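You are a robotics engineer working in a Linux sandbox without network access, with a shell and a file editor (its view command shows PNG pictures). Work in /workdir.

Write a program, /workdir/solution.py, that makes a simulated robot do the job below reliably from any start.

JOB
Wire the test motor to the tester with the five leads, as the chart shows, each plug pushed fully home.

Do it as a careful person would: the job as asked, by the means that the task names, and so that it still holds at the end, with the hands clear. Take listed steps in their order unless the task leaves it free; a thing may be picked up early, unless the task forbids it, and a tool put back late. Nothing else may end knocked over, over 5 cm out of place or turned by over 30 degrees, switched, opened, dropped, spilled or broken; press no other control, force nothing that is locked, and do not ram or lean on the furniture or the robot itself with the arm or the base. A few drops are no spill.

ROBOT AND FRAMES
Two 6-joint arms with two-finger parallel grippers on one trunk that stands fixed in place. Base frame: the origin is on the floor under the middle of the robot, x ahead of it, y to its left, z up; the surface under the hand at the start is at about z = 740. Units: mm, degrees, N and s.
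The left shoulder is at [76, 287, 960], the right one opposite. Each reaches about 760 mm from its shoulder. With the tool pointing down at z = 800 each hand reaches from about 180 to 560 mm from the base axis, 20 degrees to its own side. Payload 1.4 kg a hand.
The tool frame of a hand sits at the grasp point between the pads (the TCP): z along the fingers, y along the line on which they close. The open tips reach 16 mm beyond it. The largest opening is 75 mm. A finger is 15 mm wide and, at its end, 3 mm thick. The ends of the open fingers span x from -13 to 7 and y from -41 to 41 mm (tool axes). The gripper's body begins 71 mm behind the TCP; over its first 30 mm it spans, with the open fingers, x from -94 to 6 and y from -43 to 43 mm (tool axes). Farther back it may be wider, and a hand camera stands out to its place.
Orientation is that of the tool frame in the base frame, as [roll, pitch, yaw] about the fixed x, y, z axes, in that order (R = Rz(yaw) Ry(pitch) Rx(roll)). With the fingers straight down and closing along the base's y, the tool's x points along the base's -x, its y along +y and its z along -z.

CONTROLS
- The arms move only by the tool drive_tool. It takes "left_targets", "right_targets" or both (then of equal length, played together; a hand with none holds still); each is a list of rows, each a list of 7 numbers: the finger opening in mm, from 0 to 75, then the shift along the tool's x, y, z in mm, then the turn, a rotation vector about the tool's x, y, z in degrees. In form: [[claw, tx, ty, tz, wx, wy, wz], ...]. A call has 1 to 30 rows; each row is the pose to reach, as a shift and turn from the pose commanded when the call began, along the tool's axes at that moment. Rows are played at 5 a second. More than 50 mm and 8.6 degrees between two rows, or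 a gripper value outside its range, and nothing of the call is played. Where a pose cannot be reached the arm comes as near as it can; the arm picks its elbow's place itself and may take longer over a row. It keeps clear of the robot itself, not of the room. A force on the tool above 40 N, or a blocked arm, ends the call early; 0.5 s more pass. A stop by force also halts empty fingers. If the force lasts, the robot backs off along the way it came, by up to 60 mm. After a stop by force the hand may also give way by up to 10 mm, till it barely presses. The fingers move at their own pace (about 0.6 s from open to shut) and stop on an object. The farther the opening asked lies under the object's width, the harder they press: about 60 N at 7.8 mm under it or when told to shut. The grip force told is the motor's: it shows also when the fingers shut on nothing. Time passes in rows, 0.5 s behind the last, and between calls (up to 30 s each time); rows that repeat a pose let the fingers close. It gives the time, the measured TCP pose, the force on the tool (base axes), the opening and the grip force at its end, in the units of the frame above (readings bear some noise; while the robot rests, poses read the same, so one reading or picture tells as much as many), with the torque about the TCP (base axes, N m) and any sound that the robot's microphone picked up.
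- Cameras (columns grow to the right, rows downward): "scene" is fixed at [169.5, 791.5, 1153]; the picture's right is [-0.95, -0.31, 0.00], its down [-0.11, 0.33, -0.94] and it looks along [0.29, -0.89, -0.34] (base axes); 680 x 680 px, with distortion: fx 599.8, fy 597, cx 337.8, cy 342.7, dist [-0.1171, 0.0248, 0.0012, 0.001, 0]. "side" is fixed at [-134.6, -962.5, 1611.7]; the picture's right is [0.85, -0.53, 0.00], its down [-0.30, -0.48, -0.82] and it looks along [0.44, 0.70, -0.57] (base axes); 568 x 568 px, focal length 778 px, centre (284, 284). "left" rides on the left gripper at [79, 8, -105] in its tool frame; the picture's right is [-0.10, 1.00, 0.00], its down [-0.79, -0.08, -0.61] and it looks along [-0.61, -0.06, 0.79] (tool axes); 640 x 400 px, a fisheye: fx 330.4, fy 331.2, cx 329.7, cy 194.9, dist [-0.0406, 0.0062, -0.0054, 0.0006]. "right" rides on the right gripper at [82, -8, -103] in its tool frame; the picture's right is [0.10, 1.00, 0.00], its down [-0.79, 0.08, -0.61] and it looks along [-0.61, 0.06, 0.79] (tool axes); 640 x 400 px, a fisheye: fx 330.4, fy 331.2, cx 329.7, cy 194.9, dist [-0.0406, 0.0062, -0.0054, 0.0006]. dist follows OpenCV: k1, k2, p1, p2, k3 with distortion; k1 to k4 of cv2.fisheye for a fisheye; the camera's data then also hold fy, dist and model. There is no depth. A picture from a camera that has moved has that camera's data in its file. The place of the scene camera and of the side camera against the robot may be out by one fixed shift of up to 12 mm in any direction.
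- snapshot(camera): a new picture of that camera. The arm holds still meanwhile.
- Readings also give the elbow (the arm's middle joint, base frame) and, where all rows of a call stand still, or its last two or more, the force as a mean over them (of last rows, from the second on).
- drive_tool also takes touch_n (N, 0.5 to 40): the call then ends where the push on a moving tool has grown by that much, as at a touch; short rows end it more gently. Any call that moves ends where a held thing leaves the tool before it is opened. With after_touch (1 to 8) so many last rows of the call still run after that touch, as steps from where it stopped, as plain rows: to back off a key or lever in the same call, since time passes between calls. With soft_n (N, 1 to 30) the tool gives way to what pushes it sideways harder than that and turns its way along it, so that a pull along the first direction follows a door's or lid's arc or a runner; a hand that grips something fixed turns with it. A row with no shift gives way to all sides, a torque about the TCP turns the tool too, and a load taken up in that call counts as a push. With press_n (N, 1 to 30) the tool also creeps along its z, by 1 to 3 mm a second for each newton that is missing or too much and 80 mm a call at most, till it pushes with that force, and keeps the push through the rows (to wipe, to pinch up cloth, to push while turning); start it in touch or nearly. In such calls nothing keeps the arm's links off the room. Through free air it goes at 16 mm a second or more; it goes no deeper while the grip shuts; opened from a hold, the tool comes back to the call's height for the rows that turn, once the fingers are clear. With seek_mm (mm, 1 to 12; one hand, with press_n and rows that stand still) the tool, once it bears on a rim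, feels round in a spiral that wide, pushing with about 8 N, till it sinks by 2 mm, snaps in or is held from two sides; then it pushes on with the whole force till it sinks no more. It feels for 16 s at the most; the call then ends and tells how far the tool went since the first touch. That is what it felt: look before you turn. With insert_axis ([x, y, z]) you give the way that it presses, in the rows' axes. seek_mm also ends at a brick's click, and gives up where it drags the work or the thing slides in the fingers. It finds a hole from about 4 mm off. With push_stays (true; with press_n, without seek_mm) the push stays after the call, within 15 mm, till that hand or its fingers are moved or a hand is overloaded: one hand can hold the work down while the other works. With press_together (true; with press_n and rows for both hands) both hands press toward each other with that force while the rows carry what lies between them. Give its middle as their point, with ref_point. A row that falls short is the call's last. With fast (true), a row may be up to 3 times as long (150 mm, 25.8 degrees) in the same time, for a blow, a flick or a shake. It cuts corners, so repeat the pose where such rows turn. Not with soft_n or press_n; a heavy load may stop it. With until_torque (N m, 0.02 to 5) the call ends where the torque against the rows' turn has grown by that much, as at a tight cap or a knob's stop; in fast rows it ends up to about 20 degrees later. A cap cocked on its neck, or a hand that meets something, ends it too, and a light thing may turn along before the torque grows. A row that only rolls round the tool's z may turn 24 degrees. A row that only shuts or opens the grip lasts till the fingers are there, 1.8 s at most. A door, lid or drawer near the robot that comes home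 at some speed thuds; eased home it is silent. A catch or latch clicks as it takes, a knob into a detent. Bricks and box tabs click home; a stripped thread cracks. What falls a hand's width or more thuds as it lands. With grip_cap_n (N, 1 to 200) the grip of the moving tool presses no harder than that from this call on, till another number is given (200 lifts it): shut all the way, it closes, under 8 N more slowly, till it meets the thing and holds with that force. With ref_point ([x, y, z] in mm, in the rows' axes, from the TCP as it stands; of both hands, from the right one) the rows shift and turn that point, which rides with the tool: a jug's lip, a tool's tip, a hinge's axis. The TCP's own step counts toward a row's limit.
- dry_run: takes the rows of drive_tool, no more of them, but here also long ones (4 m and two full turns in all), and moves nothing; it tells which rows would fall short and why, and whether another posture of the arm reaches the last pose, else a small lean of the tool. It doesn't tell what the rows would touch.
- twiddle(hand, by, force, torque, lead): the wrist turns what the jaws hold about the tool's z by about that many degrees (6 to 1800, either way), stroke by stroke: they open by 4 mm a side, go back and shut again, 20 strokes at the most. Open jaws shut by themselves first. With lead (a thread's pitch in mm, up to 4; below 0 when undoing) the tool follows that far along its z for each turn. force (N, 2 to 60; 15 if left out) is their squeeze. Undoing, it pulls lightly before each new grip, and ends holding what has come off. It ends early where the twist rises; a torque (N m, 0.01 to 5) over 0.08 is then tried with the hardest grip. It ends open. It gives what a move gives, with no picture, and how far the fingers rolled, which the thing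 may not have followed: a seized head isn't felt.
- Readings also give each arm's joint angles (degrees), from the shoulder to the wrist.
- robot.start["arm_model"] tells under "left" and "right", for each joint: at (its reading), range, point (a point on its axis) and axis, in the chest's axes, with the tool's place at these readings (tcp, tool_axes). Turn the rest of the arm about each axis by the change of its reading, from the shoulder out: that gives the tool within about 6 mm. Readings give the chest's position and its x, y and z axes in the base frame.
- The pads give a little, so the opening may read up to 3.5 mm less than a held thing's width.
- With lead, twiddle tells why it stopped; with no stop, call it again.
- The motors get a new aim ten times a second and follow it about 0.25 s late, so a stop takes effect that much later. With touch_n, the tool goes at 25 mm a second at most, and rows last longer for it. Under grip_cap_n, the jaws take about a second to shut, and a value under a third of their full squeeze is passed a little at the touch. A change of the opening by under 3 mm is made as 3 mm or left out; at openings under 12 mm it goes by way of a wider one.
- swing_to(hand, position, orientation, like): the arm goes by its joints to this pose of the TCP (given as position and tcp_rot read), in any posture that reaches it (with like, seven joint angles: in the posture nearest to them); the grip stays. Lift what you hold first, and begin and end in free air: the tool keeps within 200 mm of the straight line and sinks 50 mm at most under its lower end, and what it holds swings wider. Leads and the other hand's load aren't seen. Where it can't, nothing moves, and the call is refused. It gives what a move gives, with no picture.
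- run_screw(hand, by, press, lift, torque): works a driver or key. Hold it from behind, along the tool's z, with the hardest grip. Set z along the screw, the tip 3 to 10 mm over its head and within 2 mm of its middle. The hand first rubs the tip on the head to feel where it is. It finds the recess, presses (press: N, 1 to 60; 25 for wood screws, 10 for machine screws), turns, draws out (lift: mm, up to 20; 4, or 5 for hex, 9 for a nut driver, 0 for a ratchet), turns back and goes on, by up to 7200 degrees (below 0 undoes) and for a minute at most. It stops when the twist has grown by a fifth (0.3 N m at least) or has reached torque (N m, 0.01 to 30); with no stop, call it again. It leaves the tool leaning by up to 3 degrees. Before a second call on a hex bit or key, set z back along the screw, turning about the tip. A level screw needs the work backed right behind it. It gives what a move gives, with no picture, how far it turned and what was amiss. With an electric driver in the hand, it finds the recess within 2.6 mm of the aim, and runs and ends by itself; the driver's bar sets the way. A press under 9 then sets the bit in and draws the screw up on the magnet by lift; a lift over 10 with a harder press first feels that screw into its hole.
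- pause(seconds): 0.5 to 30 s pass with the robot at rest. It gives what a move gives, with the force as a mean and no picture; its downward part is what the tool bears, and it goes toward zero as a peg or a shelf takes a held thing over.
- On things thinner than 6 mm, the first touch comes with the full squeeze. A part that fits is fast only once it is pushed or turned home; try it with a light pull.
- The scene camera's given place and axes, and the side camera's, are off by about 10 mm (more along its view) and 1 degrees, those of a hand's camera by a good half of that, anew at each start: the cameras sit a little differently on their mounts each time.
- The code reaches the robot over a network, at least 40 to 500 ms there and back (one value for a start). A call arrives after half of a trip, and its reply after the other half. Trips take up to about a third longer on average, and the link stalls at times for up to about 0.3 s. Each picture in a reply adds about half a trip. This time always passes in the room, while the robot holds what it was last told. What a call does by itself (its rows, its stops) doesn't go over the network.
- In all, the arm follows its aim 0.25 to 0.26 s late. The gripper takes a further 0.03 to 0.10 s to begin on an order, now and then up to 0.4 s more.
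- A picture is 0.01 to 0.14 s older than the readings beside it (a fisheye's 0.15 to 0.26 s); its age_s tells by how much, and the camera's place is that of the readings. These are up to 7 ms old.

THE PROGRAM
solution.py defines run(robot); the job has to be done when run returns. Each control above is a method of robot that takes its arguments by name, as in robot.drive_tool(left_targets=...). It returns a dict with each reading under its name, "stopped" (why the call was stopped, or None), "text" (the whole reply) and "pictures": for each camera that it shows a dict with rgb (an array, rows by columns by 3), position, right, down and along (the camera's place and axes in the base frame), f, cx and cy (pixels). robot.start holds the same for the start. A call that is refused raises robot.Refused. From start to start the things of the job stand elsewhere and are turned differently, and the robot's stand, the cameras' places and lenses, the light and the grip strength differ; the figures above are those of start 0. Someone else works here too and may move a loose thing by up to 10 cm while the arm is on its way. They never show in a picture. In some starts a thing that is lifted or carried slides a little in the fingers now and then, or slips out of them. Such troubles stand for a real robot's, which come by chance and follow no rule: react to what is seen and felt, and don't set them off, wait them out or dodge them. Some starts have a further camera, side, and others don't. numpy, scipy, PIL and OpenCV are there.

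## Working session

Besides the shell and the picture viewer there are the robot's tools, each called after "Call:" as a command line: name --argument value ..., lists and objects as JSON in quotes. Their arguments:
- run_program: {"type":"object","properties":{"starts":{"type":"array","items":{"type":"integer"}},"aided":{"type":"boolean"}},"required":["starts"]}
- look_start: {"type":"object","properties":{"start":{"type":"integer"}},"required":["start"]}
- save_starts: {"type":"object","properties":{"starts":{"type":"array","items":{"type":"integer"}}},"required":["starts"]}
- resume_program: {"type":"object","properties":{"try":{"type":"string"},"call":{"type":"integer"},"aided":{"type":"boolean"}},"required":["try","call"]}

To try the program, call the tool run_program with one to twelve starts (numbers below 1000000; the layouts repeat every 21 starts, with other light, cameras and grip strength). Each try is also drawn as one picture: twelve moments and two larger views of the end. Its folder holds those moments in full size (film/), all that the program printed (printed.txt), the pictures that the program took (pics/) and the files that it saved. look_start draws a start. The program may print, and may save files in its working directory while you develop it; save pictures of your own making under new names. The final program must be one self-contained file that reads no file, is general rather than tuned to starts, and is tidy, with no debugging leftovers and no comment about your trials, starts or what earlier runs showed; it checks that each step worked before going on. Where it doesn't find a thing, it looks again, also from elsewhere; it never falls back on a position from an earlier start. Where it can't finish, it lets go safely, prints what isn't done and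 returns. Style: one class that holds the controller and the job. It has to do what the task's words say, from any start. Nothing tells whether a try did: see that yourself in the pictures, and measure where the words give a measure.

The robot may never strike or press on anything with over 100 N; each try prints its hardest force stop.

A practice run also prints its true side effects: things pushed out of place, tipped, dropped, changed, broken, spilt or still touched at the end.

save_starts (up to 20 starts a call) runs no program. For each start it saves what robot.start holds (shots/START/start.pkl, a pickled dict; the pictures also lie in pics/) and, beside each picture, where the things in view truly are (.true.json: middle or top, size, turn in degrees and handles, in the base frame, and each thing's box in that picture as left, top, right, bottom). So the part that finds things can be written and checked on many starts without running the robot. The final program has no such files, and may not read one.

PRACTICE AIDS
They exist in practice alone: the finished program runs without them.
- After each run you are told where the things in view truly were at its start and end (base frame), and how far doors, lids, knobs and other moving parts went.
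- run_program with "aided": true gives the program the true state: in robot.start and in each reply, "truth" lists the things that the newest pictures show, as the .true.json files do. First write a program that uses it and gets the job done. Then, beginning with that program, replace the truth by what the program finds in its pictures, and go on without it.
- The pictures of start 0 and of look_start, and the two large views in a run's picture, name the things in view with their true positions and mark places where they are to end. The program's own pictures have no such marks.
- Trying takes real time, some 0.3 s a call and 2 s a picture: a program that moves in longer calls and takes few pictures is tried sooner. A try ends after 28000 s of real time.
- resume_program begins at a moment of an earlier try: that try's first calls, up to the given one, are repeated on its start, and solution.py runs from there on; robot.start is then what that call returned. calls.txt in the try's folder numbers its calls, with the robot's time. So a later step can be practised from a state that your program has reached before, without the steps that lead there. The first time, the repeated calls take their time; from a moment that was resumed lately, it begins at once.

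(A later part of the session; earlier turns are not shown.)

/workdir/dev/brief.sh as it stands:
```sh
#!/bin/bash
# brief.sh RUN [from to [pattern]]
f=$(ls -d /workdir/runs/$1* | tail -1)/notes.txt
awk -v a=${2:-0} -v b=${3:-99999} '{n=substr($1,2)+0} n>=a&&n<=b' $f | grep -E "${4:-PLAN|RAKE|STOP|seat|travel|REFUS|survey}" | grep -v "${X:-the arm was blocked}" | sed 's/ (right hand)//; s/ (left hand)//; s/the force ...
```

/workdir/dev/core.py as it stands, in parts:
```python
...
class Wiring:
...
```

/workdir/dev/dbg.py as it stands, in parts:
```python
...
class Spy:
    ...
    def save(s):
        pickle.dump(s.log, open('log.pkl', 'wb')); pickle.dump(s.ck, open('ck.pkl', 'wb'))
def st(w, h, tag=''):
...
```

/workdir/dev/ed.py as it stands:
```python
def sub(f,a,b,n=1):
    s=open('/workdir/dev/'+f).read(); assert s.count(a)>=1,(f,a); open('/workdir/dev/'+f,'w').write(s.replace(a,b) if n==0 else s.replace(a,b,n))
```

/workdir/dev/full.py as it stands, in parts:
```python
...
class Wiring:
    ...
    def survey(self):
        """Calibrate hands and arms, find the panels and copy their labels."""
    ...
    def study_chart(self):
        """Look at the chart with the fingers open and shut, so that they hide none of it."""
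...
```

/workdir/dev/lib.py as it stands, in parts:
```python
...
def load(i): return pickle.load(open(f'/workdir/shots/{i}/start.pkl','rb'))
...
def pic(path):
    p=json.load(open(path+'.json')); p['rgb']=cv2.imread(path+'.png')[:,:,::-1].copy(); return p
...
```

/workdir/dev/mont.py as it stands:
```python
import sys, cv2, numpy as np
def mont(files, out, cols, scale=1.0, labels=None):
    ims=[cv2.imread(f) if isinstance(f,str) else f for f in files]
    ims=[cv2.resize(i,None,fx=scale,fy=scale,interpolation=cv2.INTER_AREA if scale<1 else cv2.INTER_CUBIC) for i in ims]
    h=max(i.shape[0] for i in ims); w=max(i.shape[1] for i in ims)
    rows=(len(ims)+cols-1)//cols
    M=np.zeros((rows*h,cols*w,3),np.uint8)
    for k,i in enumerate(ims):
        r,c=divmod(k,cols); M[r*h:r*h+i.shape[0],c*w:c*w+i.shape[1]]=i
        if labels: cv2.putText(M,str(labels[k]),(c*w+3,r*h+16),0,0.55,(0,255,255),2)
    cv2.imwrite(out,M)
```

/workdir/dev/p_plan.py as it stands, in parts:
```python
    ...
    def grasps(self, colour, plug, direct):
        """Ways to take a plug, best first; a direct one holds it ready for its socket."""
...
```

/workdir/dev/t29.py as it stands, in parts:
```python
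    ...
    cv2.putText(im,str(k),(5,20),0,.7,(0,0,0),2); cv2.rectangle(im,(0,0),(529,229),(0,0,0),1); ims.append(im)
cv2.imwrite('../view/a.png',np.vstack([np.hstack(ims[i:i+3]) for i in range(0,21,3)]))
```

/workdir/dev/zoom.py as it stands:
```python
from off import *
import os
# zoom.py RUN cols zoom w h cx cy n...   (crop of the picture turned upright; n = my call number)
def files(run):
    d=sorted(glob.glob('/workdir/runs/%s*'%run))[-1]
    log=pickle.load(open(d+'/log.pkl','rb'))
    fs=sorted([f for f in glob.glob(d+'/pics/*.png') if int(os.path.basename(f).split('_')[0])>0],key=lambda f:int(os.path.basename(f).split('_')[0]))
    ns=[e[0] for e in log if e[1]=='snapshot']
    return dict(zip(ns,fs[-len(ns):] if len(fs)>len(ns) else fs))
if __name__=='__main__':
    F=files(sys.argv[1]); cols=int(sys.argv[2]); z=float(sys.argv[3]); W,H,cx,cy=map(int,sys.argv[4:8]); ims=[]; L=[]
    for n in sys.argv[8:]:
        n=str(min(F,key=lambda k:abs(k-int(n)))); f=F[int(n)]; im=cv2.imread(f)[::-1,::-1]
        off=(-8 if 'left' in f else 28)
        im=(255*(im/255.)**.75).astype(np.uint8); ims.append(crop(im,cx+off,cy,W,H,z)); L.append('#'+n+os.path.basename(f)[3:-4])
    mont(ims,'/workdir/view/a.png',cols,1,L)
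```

Call:
run_program --starts '[44,32,39,40,41,22,28,33]' --aided true

```text
start 44: the program ran to its end; ended at 65 s after 44 calls; force stops 0; side effects: none; picture: runs/029_start44/film.png
truly, at the start (base frame, mm): brown lead middle [378.0, -31.0, 742.0]; brown plug middle [352.0, 242.0, 746.0], turned -19.0 degrees; brown plug middle [403.0, -304.0, 746.0], turned -32.0 degrees; blue lead middle [192.0, -171.0, 742.0]; blue plug middle [179.0, 103.0, 746.0], turned -9.0 degrees; blue plug middle [205.0, -445.0, 746.0], turned -148.0 degrees; green lead middle [364.0, -182.0, 742.0]; green plug middle [353.0, 92.0, 746.0], turned -6.0 degrees; green plug middle [375.0, -456.0, 746.0], turned -160.0 degrees; red lead middle [250.0, -74.0, 743.0]; red plug middle [258.0, 199.0, 746.0], turned -178.0 degrees; red plug middle [201.0, -338.0, 750.0], turned -37.0 degrees; yellow lead middle [264.0, -164.0, 743.0]; yellow plug middle [288.0, 107.0, 746.0], turned -7.0 degrees; yellow plug middle [246.0, -435.0, 746.0], turned -19.0 degrees
truly, at the end (base frame, mm): brown lead middle [378.0, -31.0, 742.0]; brown plug middle [352.0, 242.0, 746.0], turned -19.0 degrees; brown plug middle [403.0, -304.0, 746.0], turned -32.0 degrees; blue lead middle [192.0, -171.0, 742.0]; blue plug middle [205.0, -445.0, 746.0], turned -148.0 degrees; green lead middle [364.0, -182.0, 742.0]; green plug middle [353.0, 92.0, 746.0], turned -6.0 degrees; green plug middle [375.0, -456.0, 746.0], turned -160.0 degrees; red lead middle [250.0, -74.0, 743.0]; red plug middle [258.0, 199.0, 746.0], turned -178.0 degrees; red plug middle [201.0, -338.0, 750.0], turned -37.0 degrees; yellow lead middle [264.0, -164.0, 743.0]; yellow plug middle [288.0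, 107.0, 746.0], turned -7.0 degrees; yellow plug middle [246.0, -435.0, 746.0], turned -19.0 degrees
the chart could not be read
0 filled

start 32: the program ran to its end; ended at 3329 s after 1907 calls; force stops 6, the hardest at 42 N; side effects: none; picture: runs/029_start32/film.png
truly, at the start (base frame, mm): brown lead middle [390.0, -101.0, 742.0]; brown plug middle [399.0, 173.0, 746.0], turned -24.0 degrees; brown plug middle [380.0, -375.0, 746.0], turned -48.0 degrees; blue lead middle [200.0, -195.0, 742.0]; blue plug middle [208.0, 78.0, 746.0], turned -16.0 degrees; blue plug middle [193.0, -469.0, 746.0], turned -165.0 degrees; green lead middle [397.0, -238.0, 743.0]; green plug middle [359.0, 26.0, 746.0], turned -180.0 degrees; green plug middle [428.0, -507.0, 746.0], turned -173.0 degrees; red lead middle [252.0, -125.0, 742.0]; red plug middle [253.0, 149.0, 746.0], turned -44.0 degrees; red plug middle [251.0, -399.0, 746.0], turned -144.0 degrees; yellow lead middle [342.0, -162.0, 742.0]; yellow plug middle [348.0, 111.0, 746.0], turned -177.0 degrees; yellow plug middle [337.0, -436.0, 746.0], turned -4.0 degrees
truly, at the end (base frame, mm): brown lead middle [342.0, -81.0, 753.0]; brown plug middle [313.0, 167.0, 747.0], turned -158.0 degrees; brown plug middle [419.0, -242.0, 785.0], turned 81.0 degrees; blue lead middle [293.0, -100.0, 753.0]; blue plug middle [419.0, 30.0, 785.0], turned -96.0 degrees; blue plug middle [419.0, -197.0, 785.0], turned 85.0 degrees; green lead middle [322.0, -202.0, 752.0]; green plug middle [364.0, 42.0, 747.0], turned -178.0 degrees; green plug middle [418.0, -377.0, 785.0], turned -95.0 degrees; red lead middle [270.0, -147.0, 750.0]; red plug middle [249.0, 115.0, 747.0], turned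 167.0 degrees; red plug middle [419.0, -332.0, 785.0], turned 82.0 degrees; yellow lead middle [327.0, -149.0, 749.0]; yellow plug middle [366.0, 109.0, 747.0], turned -12.0 degrees; yellow plug middle [419.0, -287.0, 785.0], turned -101.0 degrees; yellow t-shirt middle [425.0, -786.0, 775.0], its own corners (two of the hem, then the upper outer ends) [[430.0, -706.0, 742.0], [448.0, -782.0, 741.0], [327.0, -803.0, 741.0], [498.0, -726.0, 743.0]], the middle of its top edge [372.0, -878.0, 742.0], 17% lying open
undone [('tester', 4), ('tester', 3), ('tester', 2), ('tester', 0)] {('motor', 0): 0, ('tester', 1): 3, ('tester', 2): 9, ('tester', 4): 12, ('motor', 3): 1, ('motor', 4): 0, ('tester', 0): 12, ('tester', 3): 7}
6 filled

start 39: the program ran to its end; ended at 1003 s after 474 calls; force stops 0; side effects: none; picture: runs/029_start39/film.png
truly, at the start (base frame, mm): brown lead middle [423.0, -36.0, 742.0]; brown plug middle [418.0, 238.0, 746.0], turned -169.0 degrees; brown plug middle [426.0, -310.0, 747.0], turned 8.0 degrees; blue lead middle [305.0, -20.0, 742.0]; blue plug middle [312.0, 253.0, 746.0], turned -16.0 degrees; blue plug middle [298.0, -294.0, 746.0], turned -165.0 degrees; green lead middle [497.0, -19.0, 742.0]; green plug middle [477.0, 254.0, 746.0], turned -4.0 degrees; green plug middle [519.0, -292.0, 746.0], turned -158.0 degrees; red lead middle [374.0, 24.0, 742.0]; red plug middle [386.0, 297.0, 746.0], turned -24.0 degrees; red plug middle [363.0, -250.0, 746.0], turned -150.0 degrees; yellow lead middle [415.0, -168.0, 742.0]; yellow plug middle [400.0, 105.0, 746.0], turned -172.0 degrees; yellow plug middle [437.0, -441.0, 746.0], turned -8.0 degrees
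truly, at the end (base frame, mm): brown lead middle [398.0, 11.0, 758.0]; brown plug middle [519.0, 175.0, 785.0], turned 83.0 degrees; brown plug middle [519.0, -142.0, 785.0], turned 88.0 degrees; blue lead middle [383.0, 11.0, 760.0]; blue plug middle [519.0, 130.0, 785.0], turned 82.0 degrees; blue plug middle [519.0, -97.0, 785.0], turned -90.0 degrees; green lead middle [410.0, -92.0, 755.0]; green plug middle [519.0, 85.0, 785.0], turned 92.0 degrees; green plug middle [519.0, -277.0, 785.0], turned -87.0 degrees; red lead middle [393.0, -76.0, 757.0]; red plug middle [519.0, 40.0, 785.0], turned 89.0 degrees; red plug middle [519.0, -232.0, 785.0], turned 85.0 degrees; yellow lead middle [391.0, -116.0, 762.0]; yellow plug middle [519.0, -5.0, 785.0], turned -90.0 degrees; yellow plug middle [519.0, -187.0, 785.0], turned -91.0 degrees; yellow t-shirt middle [525.0, -686.0, 775.0], its own corners (two of the hem, then the upper outer ends) [[530.0, -606.0, 742.0], [548.0, -682.0, 741.0], [427.0, -703.0, 741.0], [598.0, -626.0, 743.0]], the middle of its top edge [472.0, -778.0, 742.0], 17% lying open
undone [] {('motor', 2): 0, ('motor', 4): 0}
10 filled

start 40: the program ran to its end; ended at 1240 s after 596 calls; force stops 0; side effects: none; picture: runs/029_start40/film.png
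truly, at the start (base frame, mm): brown lead middle [360.0, 131.0, 744.0]; brown plug middle [336.0, 403.0, 746.0], turned 3.0 degrees; brown plug middle [375.0, -141.0, 746.0], turned -177.0 degrees; blue lead middle [309.0, -94.0, 743.0]; blue plug middle [418.0, 145.0, 747.0], turned 41.0 degrees; blue plug middle [260.0, -363.0, 746.0], turned 179.0 degrees; green lead middle [457.0, -86.0, 742.0]; green plug middle [450.0, 188.0, 746.0], turned -5.0 degrees; green plug middle [465.0, -360.0, 746.0], turned -160.0 degrees; red lead middle [345.0, 89.0, 745.0]; red plug middle [404.0, 353.0, 746.0], turned 167.0 degrees; red plug middle [272.0, -173.0, 746.0], turned -5.0 degrees; yellow lead middle [348.0, 11.0, 747.0]; yellow plug middle [358.0, 285.0, 746.0], turned 6.0 degrees; yellow plug middle [322.0, -262.0, 746.0], turned 176.0 degrees
truly, at the end (base frame, mm): brown lead middle [351.0, 74.0, 761.0]; brown plug middle [469.0, 225.0, 785.0], turned 90.0 degrees; brown plug middle [469.0, -92.0, 785.0], turned -90.0 degrees; blue lead middle [350.0, 26.0, 761.0]; blue plug middle [469.0, 180.0, 785.0], turned -90.0 degrees; blue plug middle [469.0, -47.0, 785.0], turned -92.0 degrees; green lead middle [363.0, -49.0, 755.0]; green plug middle [469.0, 135.0, 785.0], turned -91.0 degrees; green plug middle [469.0, -227.0, 785.0], turned 91.0 degrees; red lead middle [350.0, -16.0, 760.0]; red plug middle [469.0, 90.0, 785.0], turned 90.0 degrees; red plug middle [469.0, -182.0, 785.0], turned 90.0 degrees; yellow lead middle [344.0, -29.0, 759.0]; yellow plug middle [469.0, 45.0, 785.0], turned -89.0 degrees; yellow plug middle [469.0, -137.0, 785.0], turned -90.0 degrees; yellow t-shirt middle [475.0, -636.0, 775.0], its own corners (two of the hem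, then the upper outer ends) [[480.0, -556.0, 742.0], [498.0, -632.0, 741.0], [377.0, -653.0, 741.0], [548.0, -576.0, 743.0]], the middle of its top edge [422.0, -728.0, 742.0], 17% lying open
undone [] {('motor', 3): 0, ('tester', 4): 3, ('tester', 2): 0, ('tester', 0): 0}
10 filled

start 41: the program ran to its end; ended at 2575 s after 1540 calls; force stops 0; side effects: none; picture: runs/029_start41/film.png
truly, at the start (base frame, mm): brown lead middle [496.0, -130.0, 742.0]; brown plug middle [496.0, 144.0, 746.0], turned -25.0 degrees; brown plug middle [495.0, -404.0, 746.0], turned -156.0 degrees; blue lead middle [295.0, -42.0, 742.0]; blue plug middle [296.0, 232.0, 746.0], turned -14.0 degrees; blue plug middle [295.0, -316.0, 746.0], turned -164.0 degrees; green lead middle [454.0, -66.0, 742.0]; green plug middle [461.0, 208.0, 746.0], turned -9.0 degrees; green plug middle [484.0, -335.0, 746.0], turned 15.0 degrees; red lead middle [350.0, -39.0, 742.0]; red plug middle [353.0, 235.0, 746.0], turned -45.0 degrees; red plug middle [348.0, -313.0, 746.0], turned -145.0 degrees; yellow lead middle [403.0, -158.0, 742.0]; yellow plug middle [362.0, 113.0, 746.0], turned -162.0 degrees; yellow plug middle [445.0, -428.0, 746.0], turned 9.0 degrees; yellow t-shirt middle [525.0, -686.0, 775.0], its own corners (two of the hem, then the upper outer ends) [[530.0, -606.0, 742.0], [548.0, -682.0, 741.0], [427.0, -703.0, 741.0], [598.0, -626.0, 743.0]], the middle of its top edge [472.0, -778.0, 742.0], 17% lying open
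truly, at the end (base frame, mm): brown lead middle [395.0, -15.0, 755.0]; brown plug middle [519.0, 175.0, 785.0], turned 93.0 degrees; brown plug middle [432.0, -76.0, 749.0], turned -133.0 degrees; blue lead middle [386.0, 14.0, 757.0]; blue plug middle [519.0, 130.0, 785.0], turned 108.0 degrees; blue plug middle [519.0, -97.0, 785.0], turned -37.0 degrees; green lead middle [374.0, -78.0, 751.0]; green plug middle [519.0, 85.0, 785.0], turned 92.0 degrees; green plug middle [414.0, -315.0, 747.0], turned 47.0 degrees; red lead middle [392.0, -72.0, 760.0]; red plug middle [519.0, 40.0, 785.0], turned 90.0 degrees; red plug middle [519.0, -232.0, 785.0], turned 83.0 degrees; yellow lead middle [380.0, -88.0, 757.0]; yellow plug middle [519.0, -5.0, 785.0], turned 97.0 degrees; yellow plug middle [519.0, -187.0, 785.0], turned 88.0 degrees; yellow t-shirt middle [525.0, -686.0, 775.0], its own corners (two of the hem, then the upper outer ends) [[530.0, -606.0, 742.0], [548.0, -682.0, 741.0], [427.0, -703.0, 741.0], [598.0, -626.0, 743.0]], the middle of its top edge [472.0, -778.0, 742.0], 17% lying open
undone [('motor', 4), ('motor', 1)] {('tester', 0): 0, ('motor', 1): 12, ('motor', 3): 2, ('motor', 4): 12, ('tester', 3): 1}
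8 filled

start 22: the program ran to its end; ended at 872 s after 451 calls; force stops 0; side effects: none; picture: runs/029_start22/film.png
truly, at the start (base frame, mm): brown lead middle [444.0, 2.0, 743.0]; brown plug middle [462.0, 275.0, 746.0], turned -45.0 degrees; brown plug middle [408.0, -269.0, 747.0], turned 76.0 degrees; blue lead middle [294.0, -87.0, 742.0]; blue plug middle [303.0, 186.0, 746.0], turned -16.0 degrees; blue plug middle [286.0, -361.0, 746.0], turned -165.0 degrees; green lead middle [507.0, -137.0, 742.0]; green plug middle [486.0, 137.0, 746.0], turned -4.0 degrees; green plug middle [528.0, -410.0, 746.0], turned -158.0 degrees; red lead middle [428.0, -93.0, 742.0]; red plug middle [426.0, 180.0, 746.0], turned -2.0 degrees; red plug middle [437.0, -365.0, 746.0], turned -169.0 degrees; yellow lead middle [382.0, -165.0, 742.0]; yellow plug middle [373.0, 109.0, 746.0], turned -168.0 degrees; yellow plug middle [390.0, -439.0, 746.0], turned -6.0 degrees
truly, at the end (base frame, mm): brown lead middle [399.0, -47.0, 758.0]; brown plug middle [519.0, 125.0, 785.0], turned 90.0 degrees; brown plug middle [519.0, -192.0, 785.0], turned 87.0 degrees; blue lead middle [392.0, -67.0, 760.0]; blue plug middle [519.0, 80.0, 785.0], turned 88.0 degrees; blue plug middle [519.0, -147.0, 785.0], turned 79.0 degrees; green lead middle [411.0, -141.0, 758.0]; green plug middle [519.0, 35.0, 785.0], turned 90.0 degrees; green plug middle [519.0, -327.0, 785.0], turned 84.0 degrees; red lead middle [403.0, -121.0, 758.0]; red plug middle [519.0, -55.0, 785.0], turned 97.0 degrees; red plug middle [519.0, -282.0, 785.0], turned 55.0 degrees; yellow lead middle [392.0, -147.0, 759.0]; yellow plug middle [519.0, -10.0, 785.0], turned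 -94.0 degrees; yellow plug middle [519.0, -237.0, 785.0], turned 92.0 degrees; yellow t-shirt middle [525.0, -736.0, 775.0], its own corners (two of the hem, then the upper outer ends) [[530.0, -656.0, 742.0], [548.0, -732.0, 741.0], [427.0, -753.0, 741.0], [598.0, -676.0, 743.0]], the middle of its top edge [472.0, -828.0, 742.0], 17% lying open
undone [] {('tester', 2): 0, ('motor', 4): 0}
10 filled

start 28: the program ran to its end; ended at 1148 s after 647 calls; force stops 0; side effects: none; picture: runs/029_start28/film.png
truly, at the start (base frame, mm): brown lead middle [399.0, 105.0, 742.0]; brown plug middle [383.0, 379.0, 746.0], turned -21.0 degrees; brown plug middle [415.0, -168.0, 746.0], turned -34.0 degrees; blue lead middle [311.0, -88.0, 742.0]; blue plug middle [315.0, 186.0, 746.0], turned -15.0 degrees; blue plug middle [307.0, -362.0, 746.0], turned -164.0 degrees; green lead middle [503.0, -44.0, 743.0]; green plug middle [470.0, 225.0, 746.0], turned 9.0 degrees; green plug middle [505.0, -315.0, 746.0], turned -159.0 degrees; red lead middle [327.0, 131.0, 742.0]; red plug middle [304.0, 404.0, 746.0], turned -39.0 degrees; red plug middle [350.0, -142.0, 746.0], turned -139.0 degrees; yellow lead middle [494.0, 54.0, 742.0]; yellow plug middle [509.0, 322.0, 746.0], turned -169.0 degrees; yellow plug middle [488.0, -216.0, 746.0], turned 0.0 degrees
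truly, at the end (base frame, mm): brown lead middle [399.0, 68.0, 757.0]; brown plug middle [519.0, 225.0, 785.0], turned -83.0 degrees; brown plug middle [519.0, -92.0, 785.0], turned -82.0 degrees; blue lead middle [388.0, 25.0, 757.0]; blue plug middle [519.0, 180.0, 785.0], turned -97.0 degrees; blue plug middle [505.0, -49.0, 778.0], turned -4.0 degrees; green lead middle [414.0, -49.0, 758.0]; green plug middle [519.0, 135.0, 785.0], turned -138.0 degrees; green plug middle [519.0, -227.0, 785.0], turned 90.0 degrees; red lead middle [384.0, -54.0, 760.0]; red plug middle [519.0, 45.0, 785.0], turned 89.0 degrees; red plug middle [519.0, -182.0, 785.0], turned 83.0 degrees; yellow lead middle [435.0, 12.0, 759.0]; yellow plug middle [519.0, 90.0, 785.0], turned -64.0 degrees; yellow plug middle [519.0, -137.0, 785.0], turned 89.0 degrees; yellow t-shirt middle [525.0, -636.0, 775.0], its own corners (two of the hem, then the upper outer ends) [[530.0, -556.0, 742.0], [548.0, -632.0, 741.0], [427.0, -653.0, 741.0], [598.0, -576.0, 743.0]], the middle of its top edge [472.0, -728.0, 742.0], 17% lying open
undone [] {('motor', 3): 0, ('tester', 1): 2, ('tester', 3): 0, ('motor', 4): 1, ('tester', 0): 1}
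10 filled

start 33: the program ran to its end; ended at 65 s after 44 calls; force stops 0; side effects: none; picture: runs/029_start33/film.png
truly, at the start (base frame, mm): brown lead middle [411.0, -87.0, 742.0]; brown plug middle [397.0, 187.0, 746.0], turned -32.0 degrees; brown plug middle [424.0, -360.0, 746.0], turned -36.0 degrees; blue lead middle [297.0, -135.0, 742.0]; blue plug middle [310.0, 138.0, 746.0], turned -17.0 degrees; blue plug middle [283.0, -409.0, 746.0], turned -166.0 degrees; green lead middle [483.0, -222.0, 743.0]; green plug middle [454.0, 45.0, 746.0], turned 179.0 degrees; green plug middle [526.0, -490.0, 746.0], turned -171.0 degrees; red lead middle [463.0, -248.0, 742.0]; red plug middle [491.0, 25.0, 746.0], turned -164.0 degrees; red plug middle [438.0, -521.0, 746.0], turned -168.0 degrees; yellow lead middle [395.0, -215.0, 742.0]; yellow plug middle [401.0, 58.0, 746.0], turned 178.0 degrees; yellow plug middle [389.0, -489.0, 746.0], turned -11.0 degrees
truly, at the end (base frame, mm): brown lead middle [411.0, -87.0, 742.0]; brown plug middle [397.0, 187.0, 746.0], turned -32.0 degrees; brown plug middle [424.0, -360.0, 746.0], turned -36.0 degrees; blue lead middle [297.0, -135.0, 742.0]; blue plug middle [310.0, 138.0, 746.0], turned -17.0 degrees; blue plug middle [283.0, -409.0, 746.0], turned -166.0 degrees; green lead middle [483.0, -222.0, 743.0]; green plug middle [454.0, 45.0, 746.0], turned 179.0 degrees; green plug middle [526.0, -490.0, 746.0], turned -171.0 degrees; red lead middle [463.0, -248.0, 742.0]; red plug middle [491.0, 25.0, 746.0], turned -164.0 degrees; red plug middle [438.0, -521.0, 746.0], turned -168.0 degrees; yellow lead middle [395.0, -215.0, 742.0]; yellow plug middle [401.0, 58.0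, 746.0], turned 178.0 degrees; yellow plug middle [389.0, -489.0, 746.0], turned -11.0 degrees
the chart could not be read
0 filled
```

```bash
cd /workdir/dev
cat p_chart.py; for s in 44 33 32 41 28; do W=200 ./brief.sh 029_start$s 0 50 "survey"; done; python3 zoom.py 029_start44 3 0.8 640 400 292 200 28 31 34 37 40 43
```

```text
    # ------------------------------------------------------------------ labels and chart

    def copy_labels(self, view, panel):
        """Keep a flat picture of each label that the view shows whole."""
        for index in range(5):
            key = panel, index, "label"
            pixels = self.project(view, self.face((self.panels[panel][0], self.mark(key)), self.LABEL_WIDTH[panel], 10, 2))
            if key not in self.labels and self.sample(self.clear_view(view), pixels).mean() > 0.85:
                flat = self.sample(view.grey, pixels)
                self.labels[key] = (flat - flat.min()) / np.ptp(flat)

    def lettering(self, ink):
        """A word's ink, stretched to a standard size and scaled for correlation."""
        ink = np.clip((ink - np.median(ink)) / (np.percentile(ink, 97) - np.median(ink)), 0.25, 1).astype(np.float32) - 0.25
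        spots = np.moveaxis(np.indices(ink.shape), 0, 2).reshape(-1, 2)[:, ::-1]
        middle = np.average(spots, axis=0, weights=ink.ravel())
        spread = np.sqrt(np.average((spots - middle) ** 2, axis=0, weights=ink.ravel()))
        grid = np.stack(np.meshgrid(np.linspace(-2.2, 2.2, 96), np.linspace(-2.2, 2.2, 24)), axis=-1)
        word = cv2.GaussianBlur(self.sample(ink, middle + spread * grid), (0, 0), 1.0).ravel()
        return self.unit(word - word.mean())

    def read_chart(self, views):
        """The two sockets of each lead, by matching the chart's words with the panels' labels; or None."""
        middle = np.mean([p for _, p in self.panels.values()], axis=0) + [220, 0, 250]
        grid = self.face((np.eye(3), middle), 400, 220, 1)
        flat = np.full(grid.shape, 255, np.float32)
        for view in views[::-1]:
            pixels = self.project(view, grid)
            clear = self.sample(cv2.erode(self.past_hand(view), np.ones((9, 9))), pixels) > 0.99
            flat[clear] = self.sample(view.rgb, pixels)[clear]
        flat = flat / cv2.blur(cv2.dilate(flat, np.ones((31, 31))), (21, 21)) * 255
        boxes = {}
        for colour in self.COLOURS:
            stats = cv2.connectedComponentsWithStats(self.mask(flat, colour).astype(np.uint8))[2][1:]
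            boxes[colour] = [box[:4] for box in stats if 90 < box[2] < 260 and 0.06 < box[3] / box[2] < 0.25]
        if not all(boxes.values()):
            return None
        usual = np.median([box for found in boxes.values() for box in found], axis=0)
        words = {panel: [] for panel in self.PANELS}
        for found in boxes.values():
            left, top, width, height = min(found, key=lambda box: np.abs(box - usual)[[0, 2]].sum())
            if abs(left - usual[0]) + abs(width - usual[2]) > 0.15 * width:
                return None
            for panel, span in zip(self.PANELS, ((-0.72, -0.03), (1.03, 1.35))):
                grid = np.meshgrid(left + width * np.linspace(*span, 120), top + height / 2 + width * np.linspace(-0.14, 0.09, 40))
                words[panel].append(self.lettering(-self.sample(flat, np.stack(grid, axis=-1), 255).mean(axis=2)))
        sockets = []
        for panel, sign in zip(self.PANELS, (1, -1)):
            labels = [self.lettering(sign * self.labels[panel, index, "label"]) for index in range(5)]
            match = np.array(words[panel]) @ np.array(labels).T
            rows, order = linear_sum_assignment(-match)
            self.match = getattr(self, "match", []) + [match]
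            if match[rows, order].min() < 0.6:
                return None
            sockets.append([(panel, int(index)) for index in order])
        return dict(zip(self.COLOURS, zip(*sockets)))
#20 survey [9 10 10 10 10 10 9 9 9 8] [0.2 0.4 0.4 0.6 0.5 0.7 0.4 0.8 0.4 0.4] (([435.1 -7.2]) (0.9)) (([ 439.3 -279.7]) (1.1)) 184.7
#20 survey [10 10 10 10 10 10 9 9 9 8] [0.1 0.2 0.2 0.3 0.2 0.3 0.6 0.5 0.4 0.3] (([517. -25.]) (-0.7)) (([ 512.9 -297.1]) (-0.8)) 164.3
#20 survey [5 5 5 5 5 5 4 5 5 5] [0.1 0.1 0.1 0.2 0.2 0.3 0.2 0.4 0.2 0.3] (([437.3 -11.9]) (0.5)) (([ 415.6 -288.2]) (0.2)) 173.3
#20 survey [10 10 10 9 10 10 9 10 9 8] [0.1 0.2 0.2 0.4 0.2 0.3 0.4 1.3 0.4 0.2] (([531.6 99.4]) (1.9)) (([ 540.7 -172.3]) (2)) 180.8
#20 survey [10 10 10 10 10 10 9 9 10 8] [0.2 0.2 0.1 0.3 0.3 0.3 0.9 1 0.3 0.2] (([539.7 121.7]) (-1.3)) (([ 533.3 -150.6]) (-1.3)) 181.8
```

View /workdir/view/a.png

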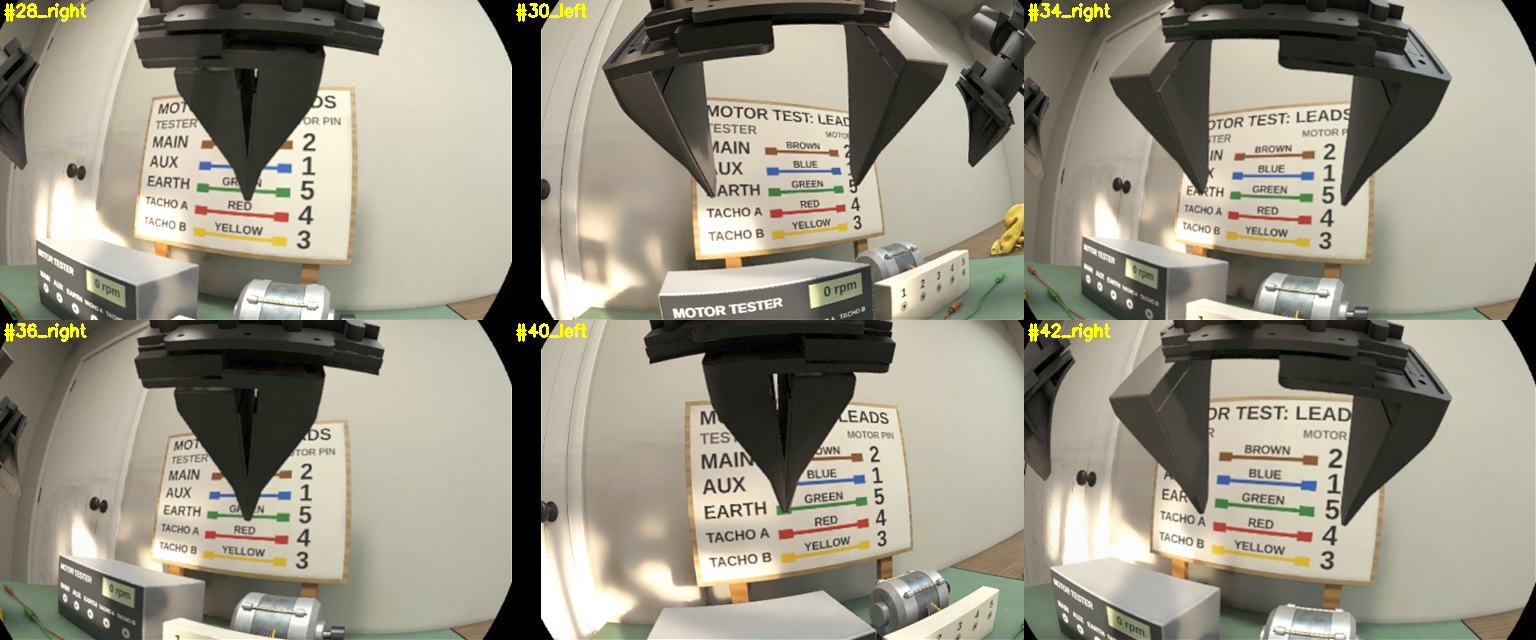

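Call:
save_starts --starts '[40,41,44]'

```text
shots/40: start.pkl, pics/000_scene.true.json, pics/000_right.true.json, pics/000_left.true.json, pics/000_side.true.json
shots/41: start.pkl, pics/000_scene.true.json, pics/000_right.true.json, pics/000_left.true.json, pics/000_side.true.json
shots/44: start.pkl, pics/000_scene.true.json, pics/000_right.true.json, pics/000_left.true.json, pics/000_side.true.json
```

```bash
cd /workdir/dev; python3 - <<'E'
from ed import sub
sub('dbg.py',"pickle.dump(s.log, open('log.pkl', 'wb'));","pickle.dump(s.start, open('start.pkl', 'wb')); pickle.dump(s.log, open('log.pkl', 'wb'));")
E
cat > fresh.py <<'E'
"""fresh(run): a Wiring of the current code whose robot replays a run's log from its start (moves are not checked)"""
from off import *
from zoom import files
import os
class End(BaseException): pass
def fresh(run,mod='full'):
    d=sorted(glob.glob('/workdir/runs/%s*'%run))[-1]; s=int(d.split('start')[-1].split('_')[0])
    log={e[0]:e for e in pickle.load(open(d+'/log.pkl','rb'))}; F=files(run)
    class R:
        Refused=ZeroDivisionError; n=0; start=pickle.load(open(d+'/start.pkl','rb')) if os.path.exists(d+'/start.pkl') else load(s)
        def snapshot(s,camera):
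            while True:
                s.n+=1
                if s.n not in log: raise End
                if log[s.n][1]=='snapshot': break
                s.w.state=log[s.n][3]
            assert log[s.n][2]['camera']==camera,(s.n,camera)
            return {'pictures':{camera:pic(F[s.n][:-4])}}
        def drive_tool(s,**k):
            while s.n+1 in log and log[s.n+1][1]!='snapshot': s.n+=1; s.w.state=log[s.n][3]
            return s.w.state
    r=R(); w=importlib.import_module(mod).Wiring(r); r.w=w; w.travel=lambda *a: r.drive_tool()
    return w
E
cat > t31.py <<'E'
from fresh import *
ims=[]
for run in sys.argv[1:]:
    w=fresh(run); w.survey()
    ims.append(np.hstack([w.labels[p,i,'label'] for p in w.PANELS for i in range(5)]))
    try: w.study_chart()
    except (End,Exception) as e: print(repr(e))
    print(run,w.chart and 'ok',[np.sort(m.max(1)).round(2) for m in getattr(w,'match',[])])
cv2.imwrite('../view/a.png',cv2.resize(np.vstack(ims)*255,None,fx=2,fy=2))
E
python3 t31.py 029_start44 029_start33 029_start32 029_start41 029_start22 029_start39 2>&1 | tail -12
```

```text
[ WARN:0@34.767] global loadsave.cpp:1063 imwrite_ Unsupported depth image for selected encoder is fallbacked to CV_8U.
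Unfinished('the chart could not be read')
029_start44 None [array([0.7, 0.9, 0.9, 1. , 1. ], dtype=float32), array([0.4, 0.8, 0.9, 0.9, 0.9], dtype=float32), array([0.4, 0.9, 0.9, 0.9, 1. ], dtype=float32), array([0.4, 0.8, 0.9, 0.9, 1. ], dtype=float32), array([0.5, 0.6, 0.9, 0.9, 1. ], dtype=float32), array([0.5, 0.5, 0.9, 0.9, 1. ], dtype=float32)]
Unfinished('the chart could not be read')
029_start33 None [array([0.5, 0.8, 0.9, 0.9, 1. ], dtype=float32), array([0.6, 0.8, 0.9, 0.9, 1. ], dtype=float32), array([0.7, 1. , 1. , 1. , 1. ], dtype=float32), array([0.7, 0.8, 0.9, 0.9, 1. ], dtype=float32), array([0.7, 1. , 1. , 1. , 1. ], dtype=float32), array([0.6, 0.7, 0.8, 0.9, 1. ], dtype=float32), array([0.5, 0.8, 0.9, 0.9, 1. ], dtype=float32), array([0.5, 0.7, 0.9, 0.9, 1. ], dtype=float32)]
029_start32 ok [array([0.8, 0.9, 0.9, 0.9, 0.9], dtype=float32), array([0.9, 1. , 1. , 1. , 1. ], dtype=float32)]
029_start41 ok [array([0.7, 0.9, 0.9, 0.9, 0.9], dtype=float32), array([0.9, 1. , 1. , 1. , 1. ], dtype=float32)]
029_start22 ok [array([0.7, 0.8, 0.9, 0.9, 1. ], dtype=float32), array([0.9, 1. , 1. , 1. , 1. ], dtype=float32)]
029_start39 ok [array([0.9, 0.9, 0.9, 0.9, 1. ], dtype=float32), array([1., 1., 1., 1., 1.], dtype=float32)]
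```

View /workdir/view/a.png

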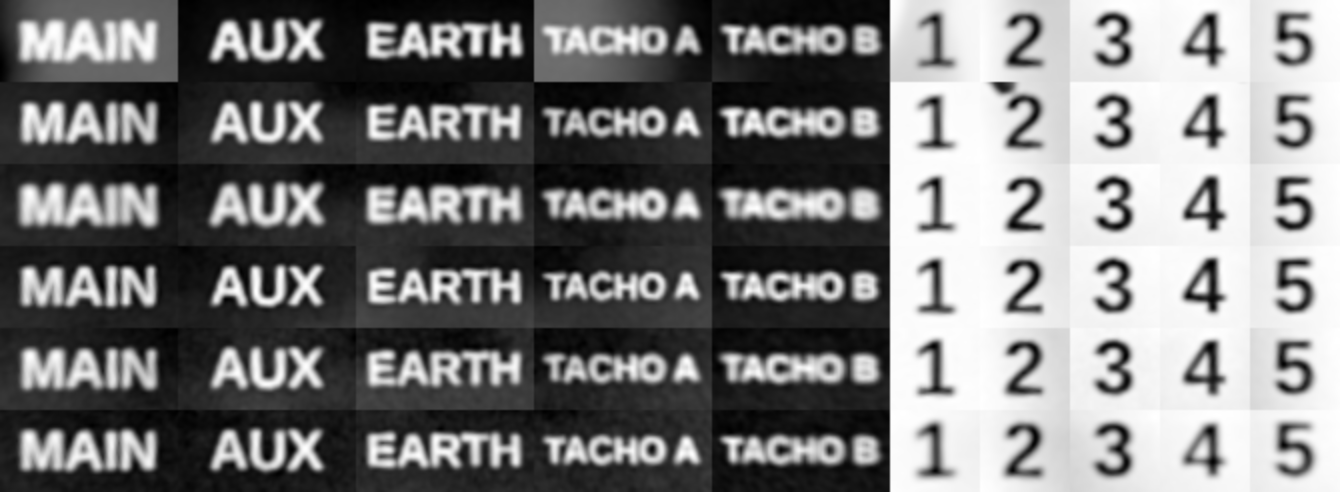

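```bash
cd /workdir; ls dev; wc -l dev/core.py dev/p_*.py dev/dbg.py
```

```text
an1.py
an2.py
an3.py
an4.py
an5.py
an6.py
an7.py
ba0.pkl
ba0.py
ba13.pkl
ba2.pkl
base.py
brief.sh
build.sh
collect.py
core.py
dbg.py
e1.py
e2.py
e3.py
e4.py
e5.py
e_lim.py
e_push.py
ed.py
exp.py
fing.py
fresh.py
full.py
grasps.py
layouts.pkl
lib.py
mont.py
off.py
old_job.py
old_plan.py
p_chart.py
p_job.py
p_plan.py
panels.pkl
plot.py
pushes.py
rerun.py
res.py
show.py
t10.py
t11.py
t12.py
t13.py
t14.py
t15.py
t16.py
t17.py
t18.py
t19.py
t2.py
t20.py
t21.py
t22.py
t23.py
t24.py
t25.py
t26.py
t27.py
t28.py
t29.py
t3.py
t30.py
t31.py
t4.py
t5.py
t6.py
t7.py
t8.py
t9.py
t_plan.py
track.py
zoom.py
  665 dev/core.py
   57 dev/p_chart.py
  503 dev/p_job.py
  180 dev/p_plan.py
   55 dev/dbg.py
 1460 total
```

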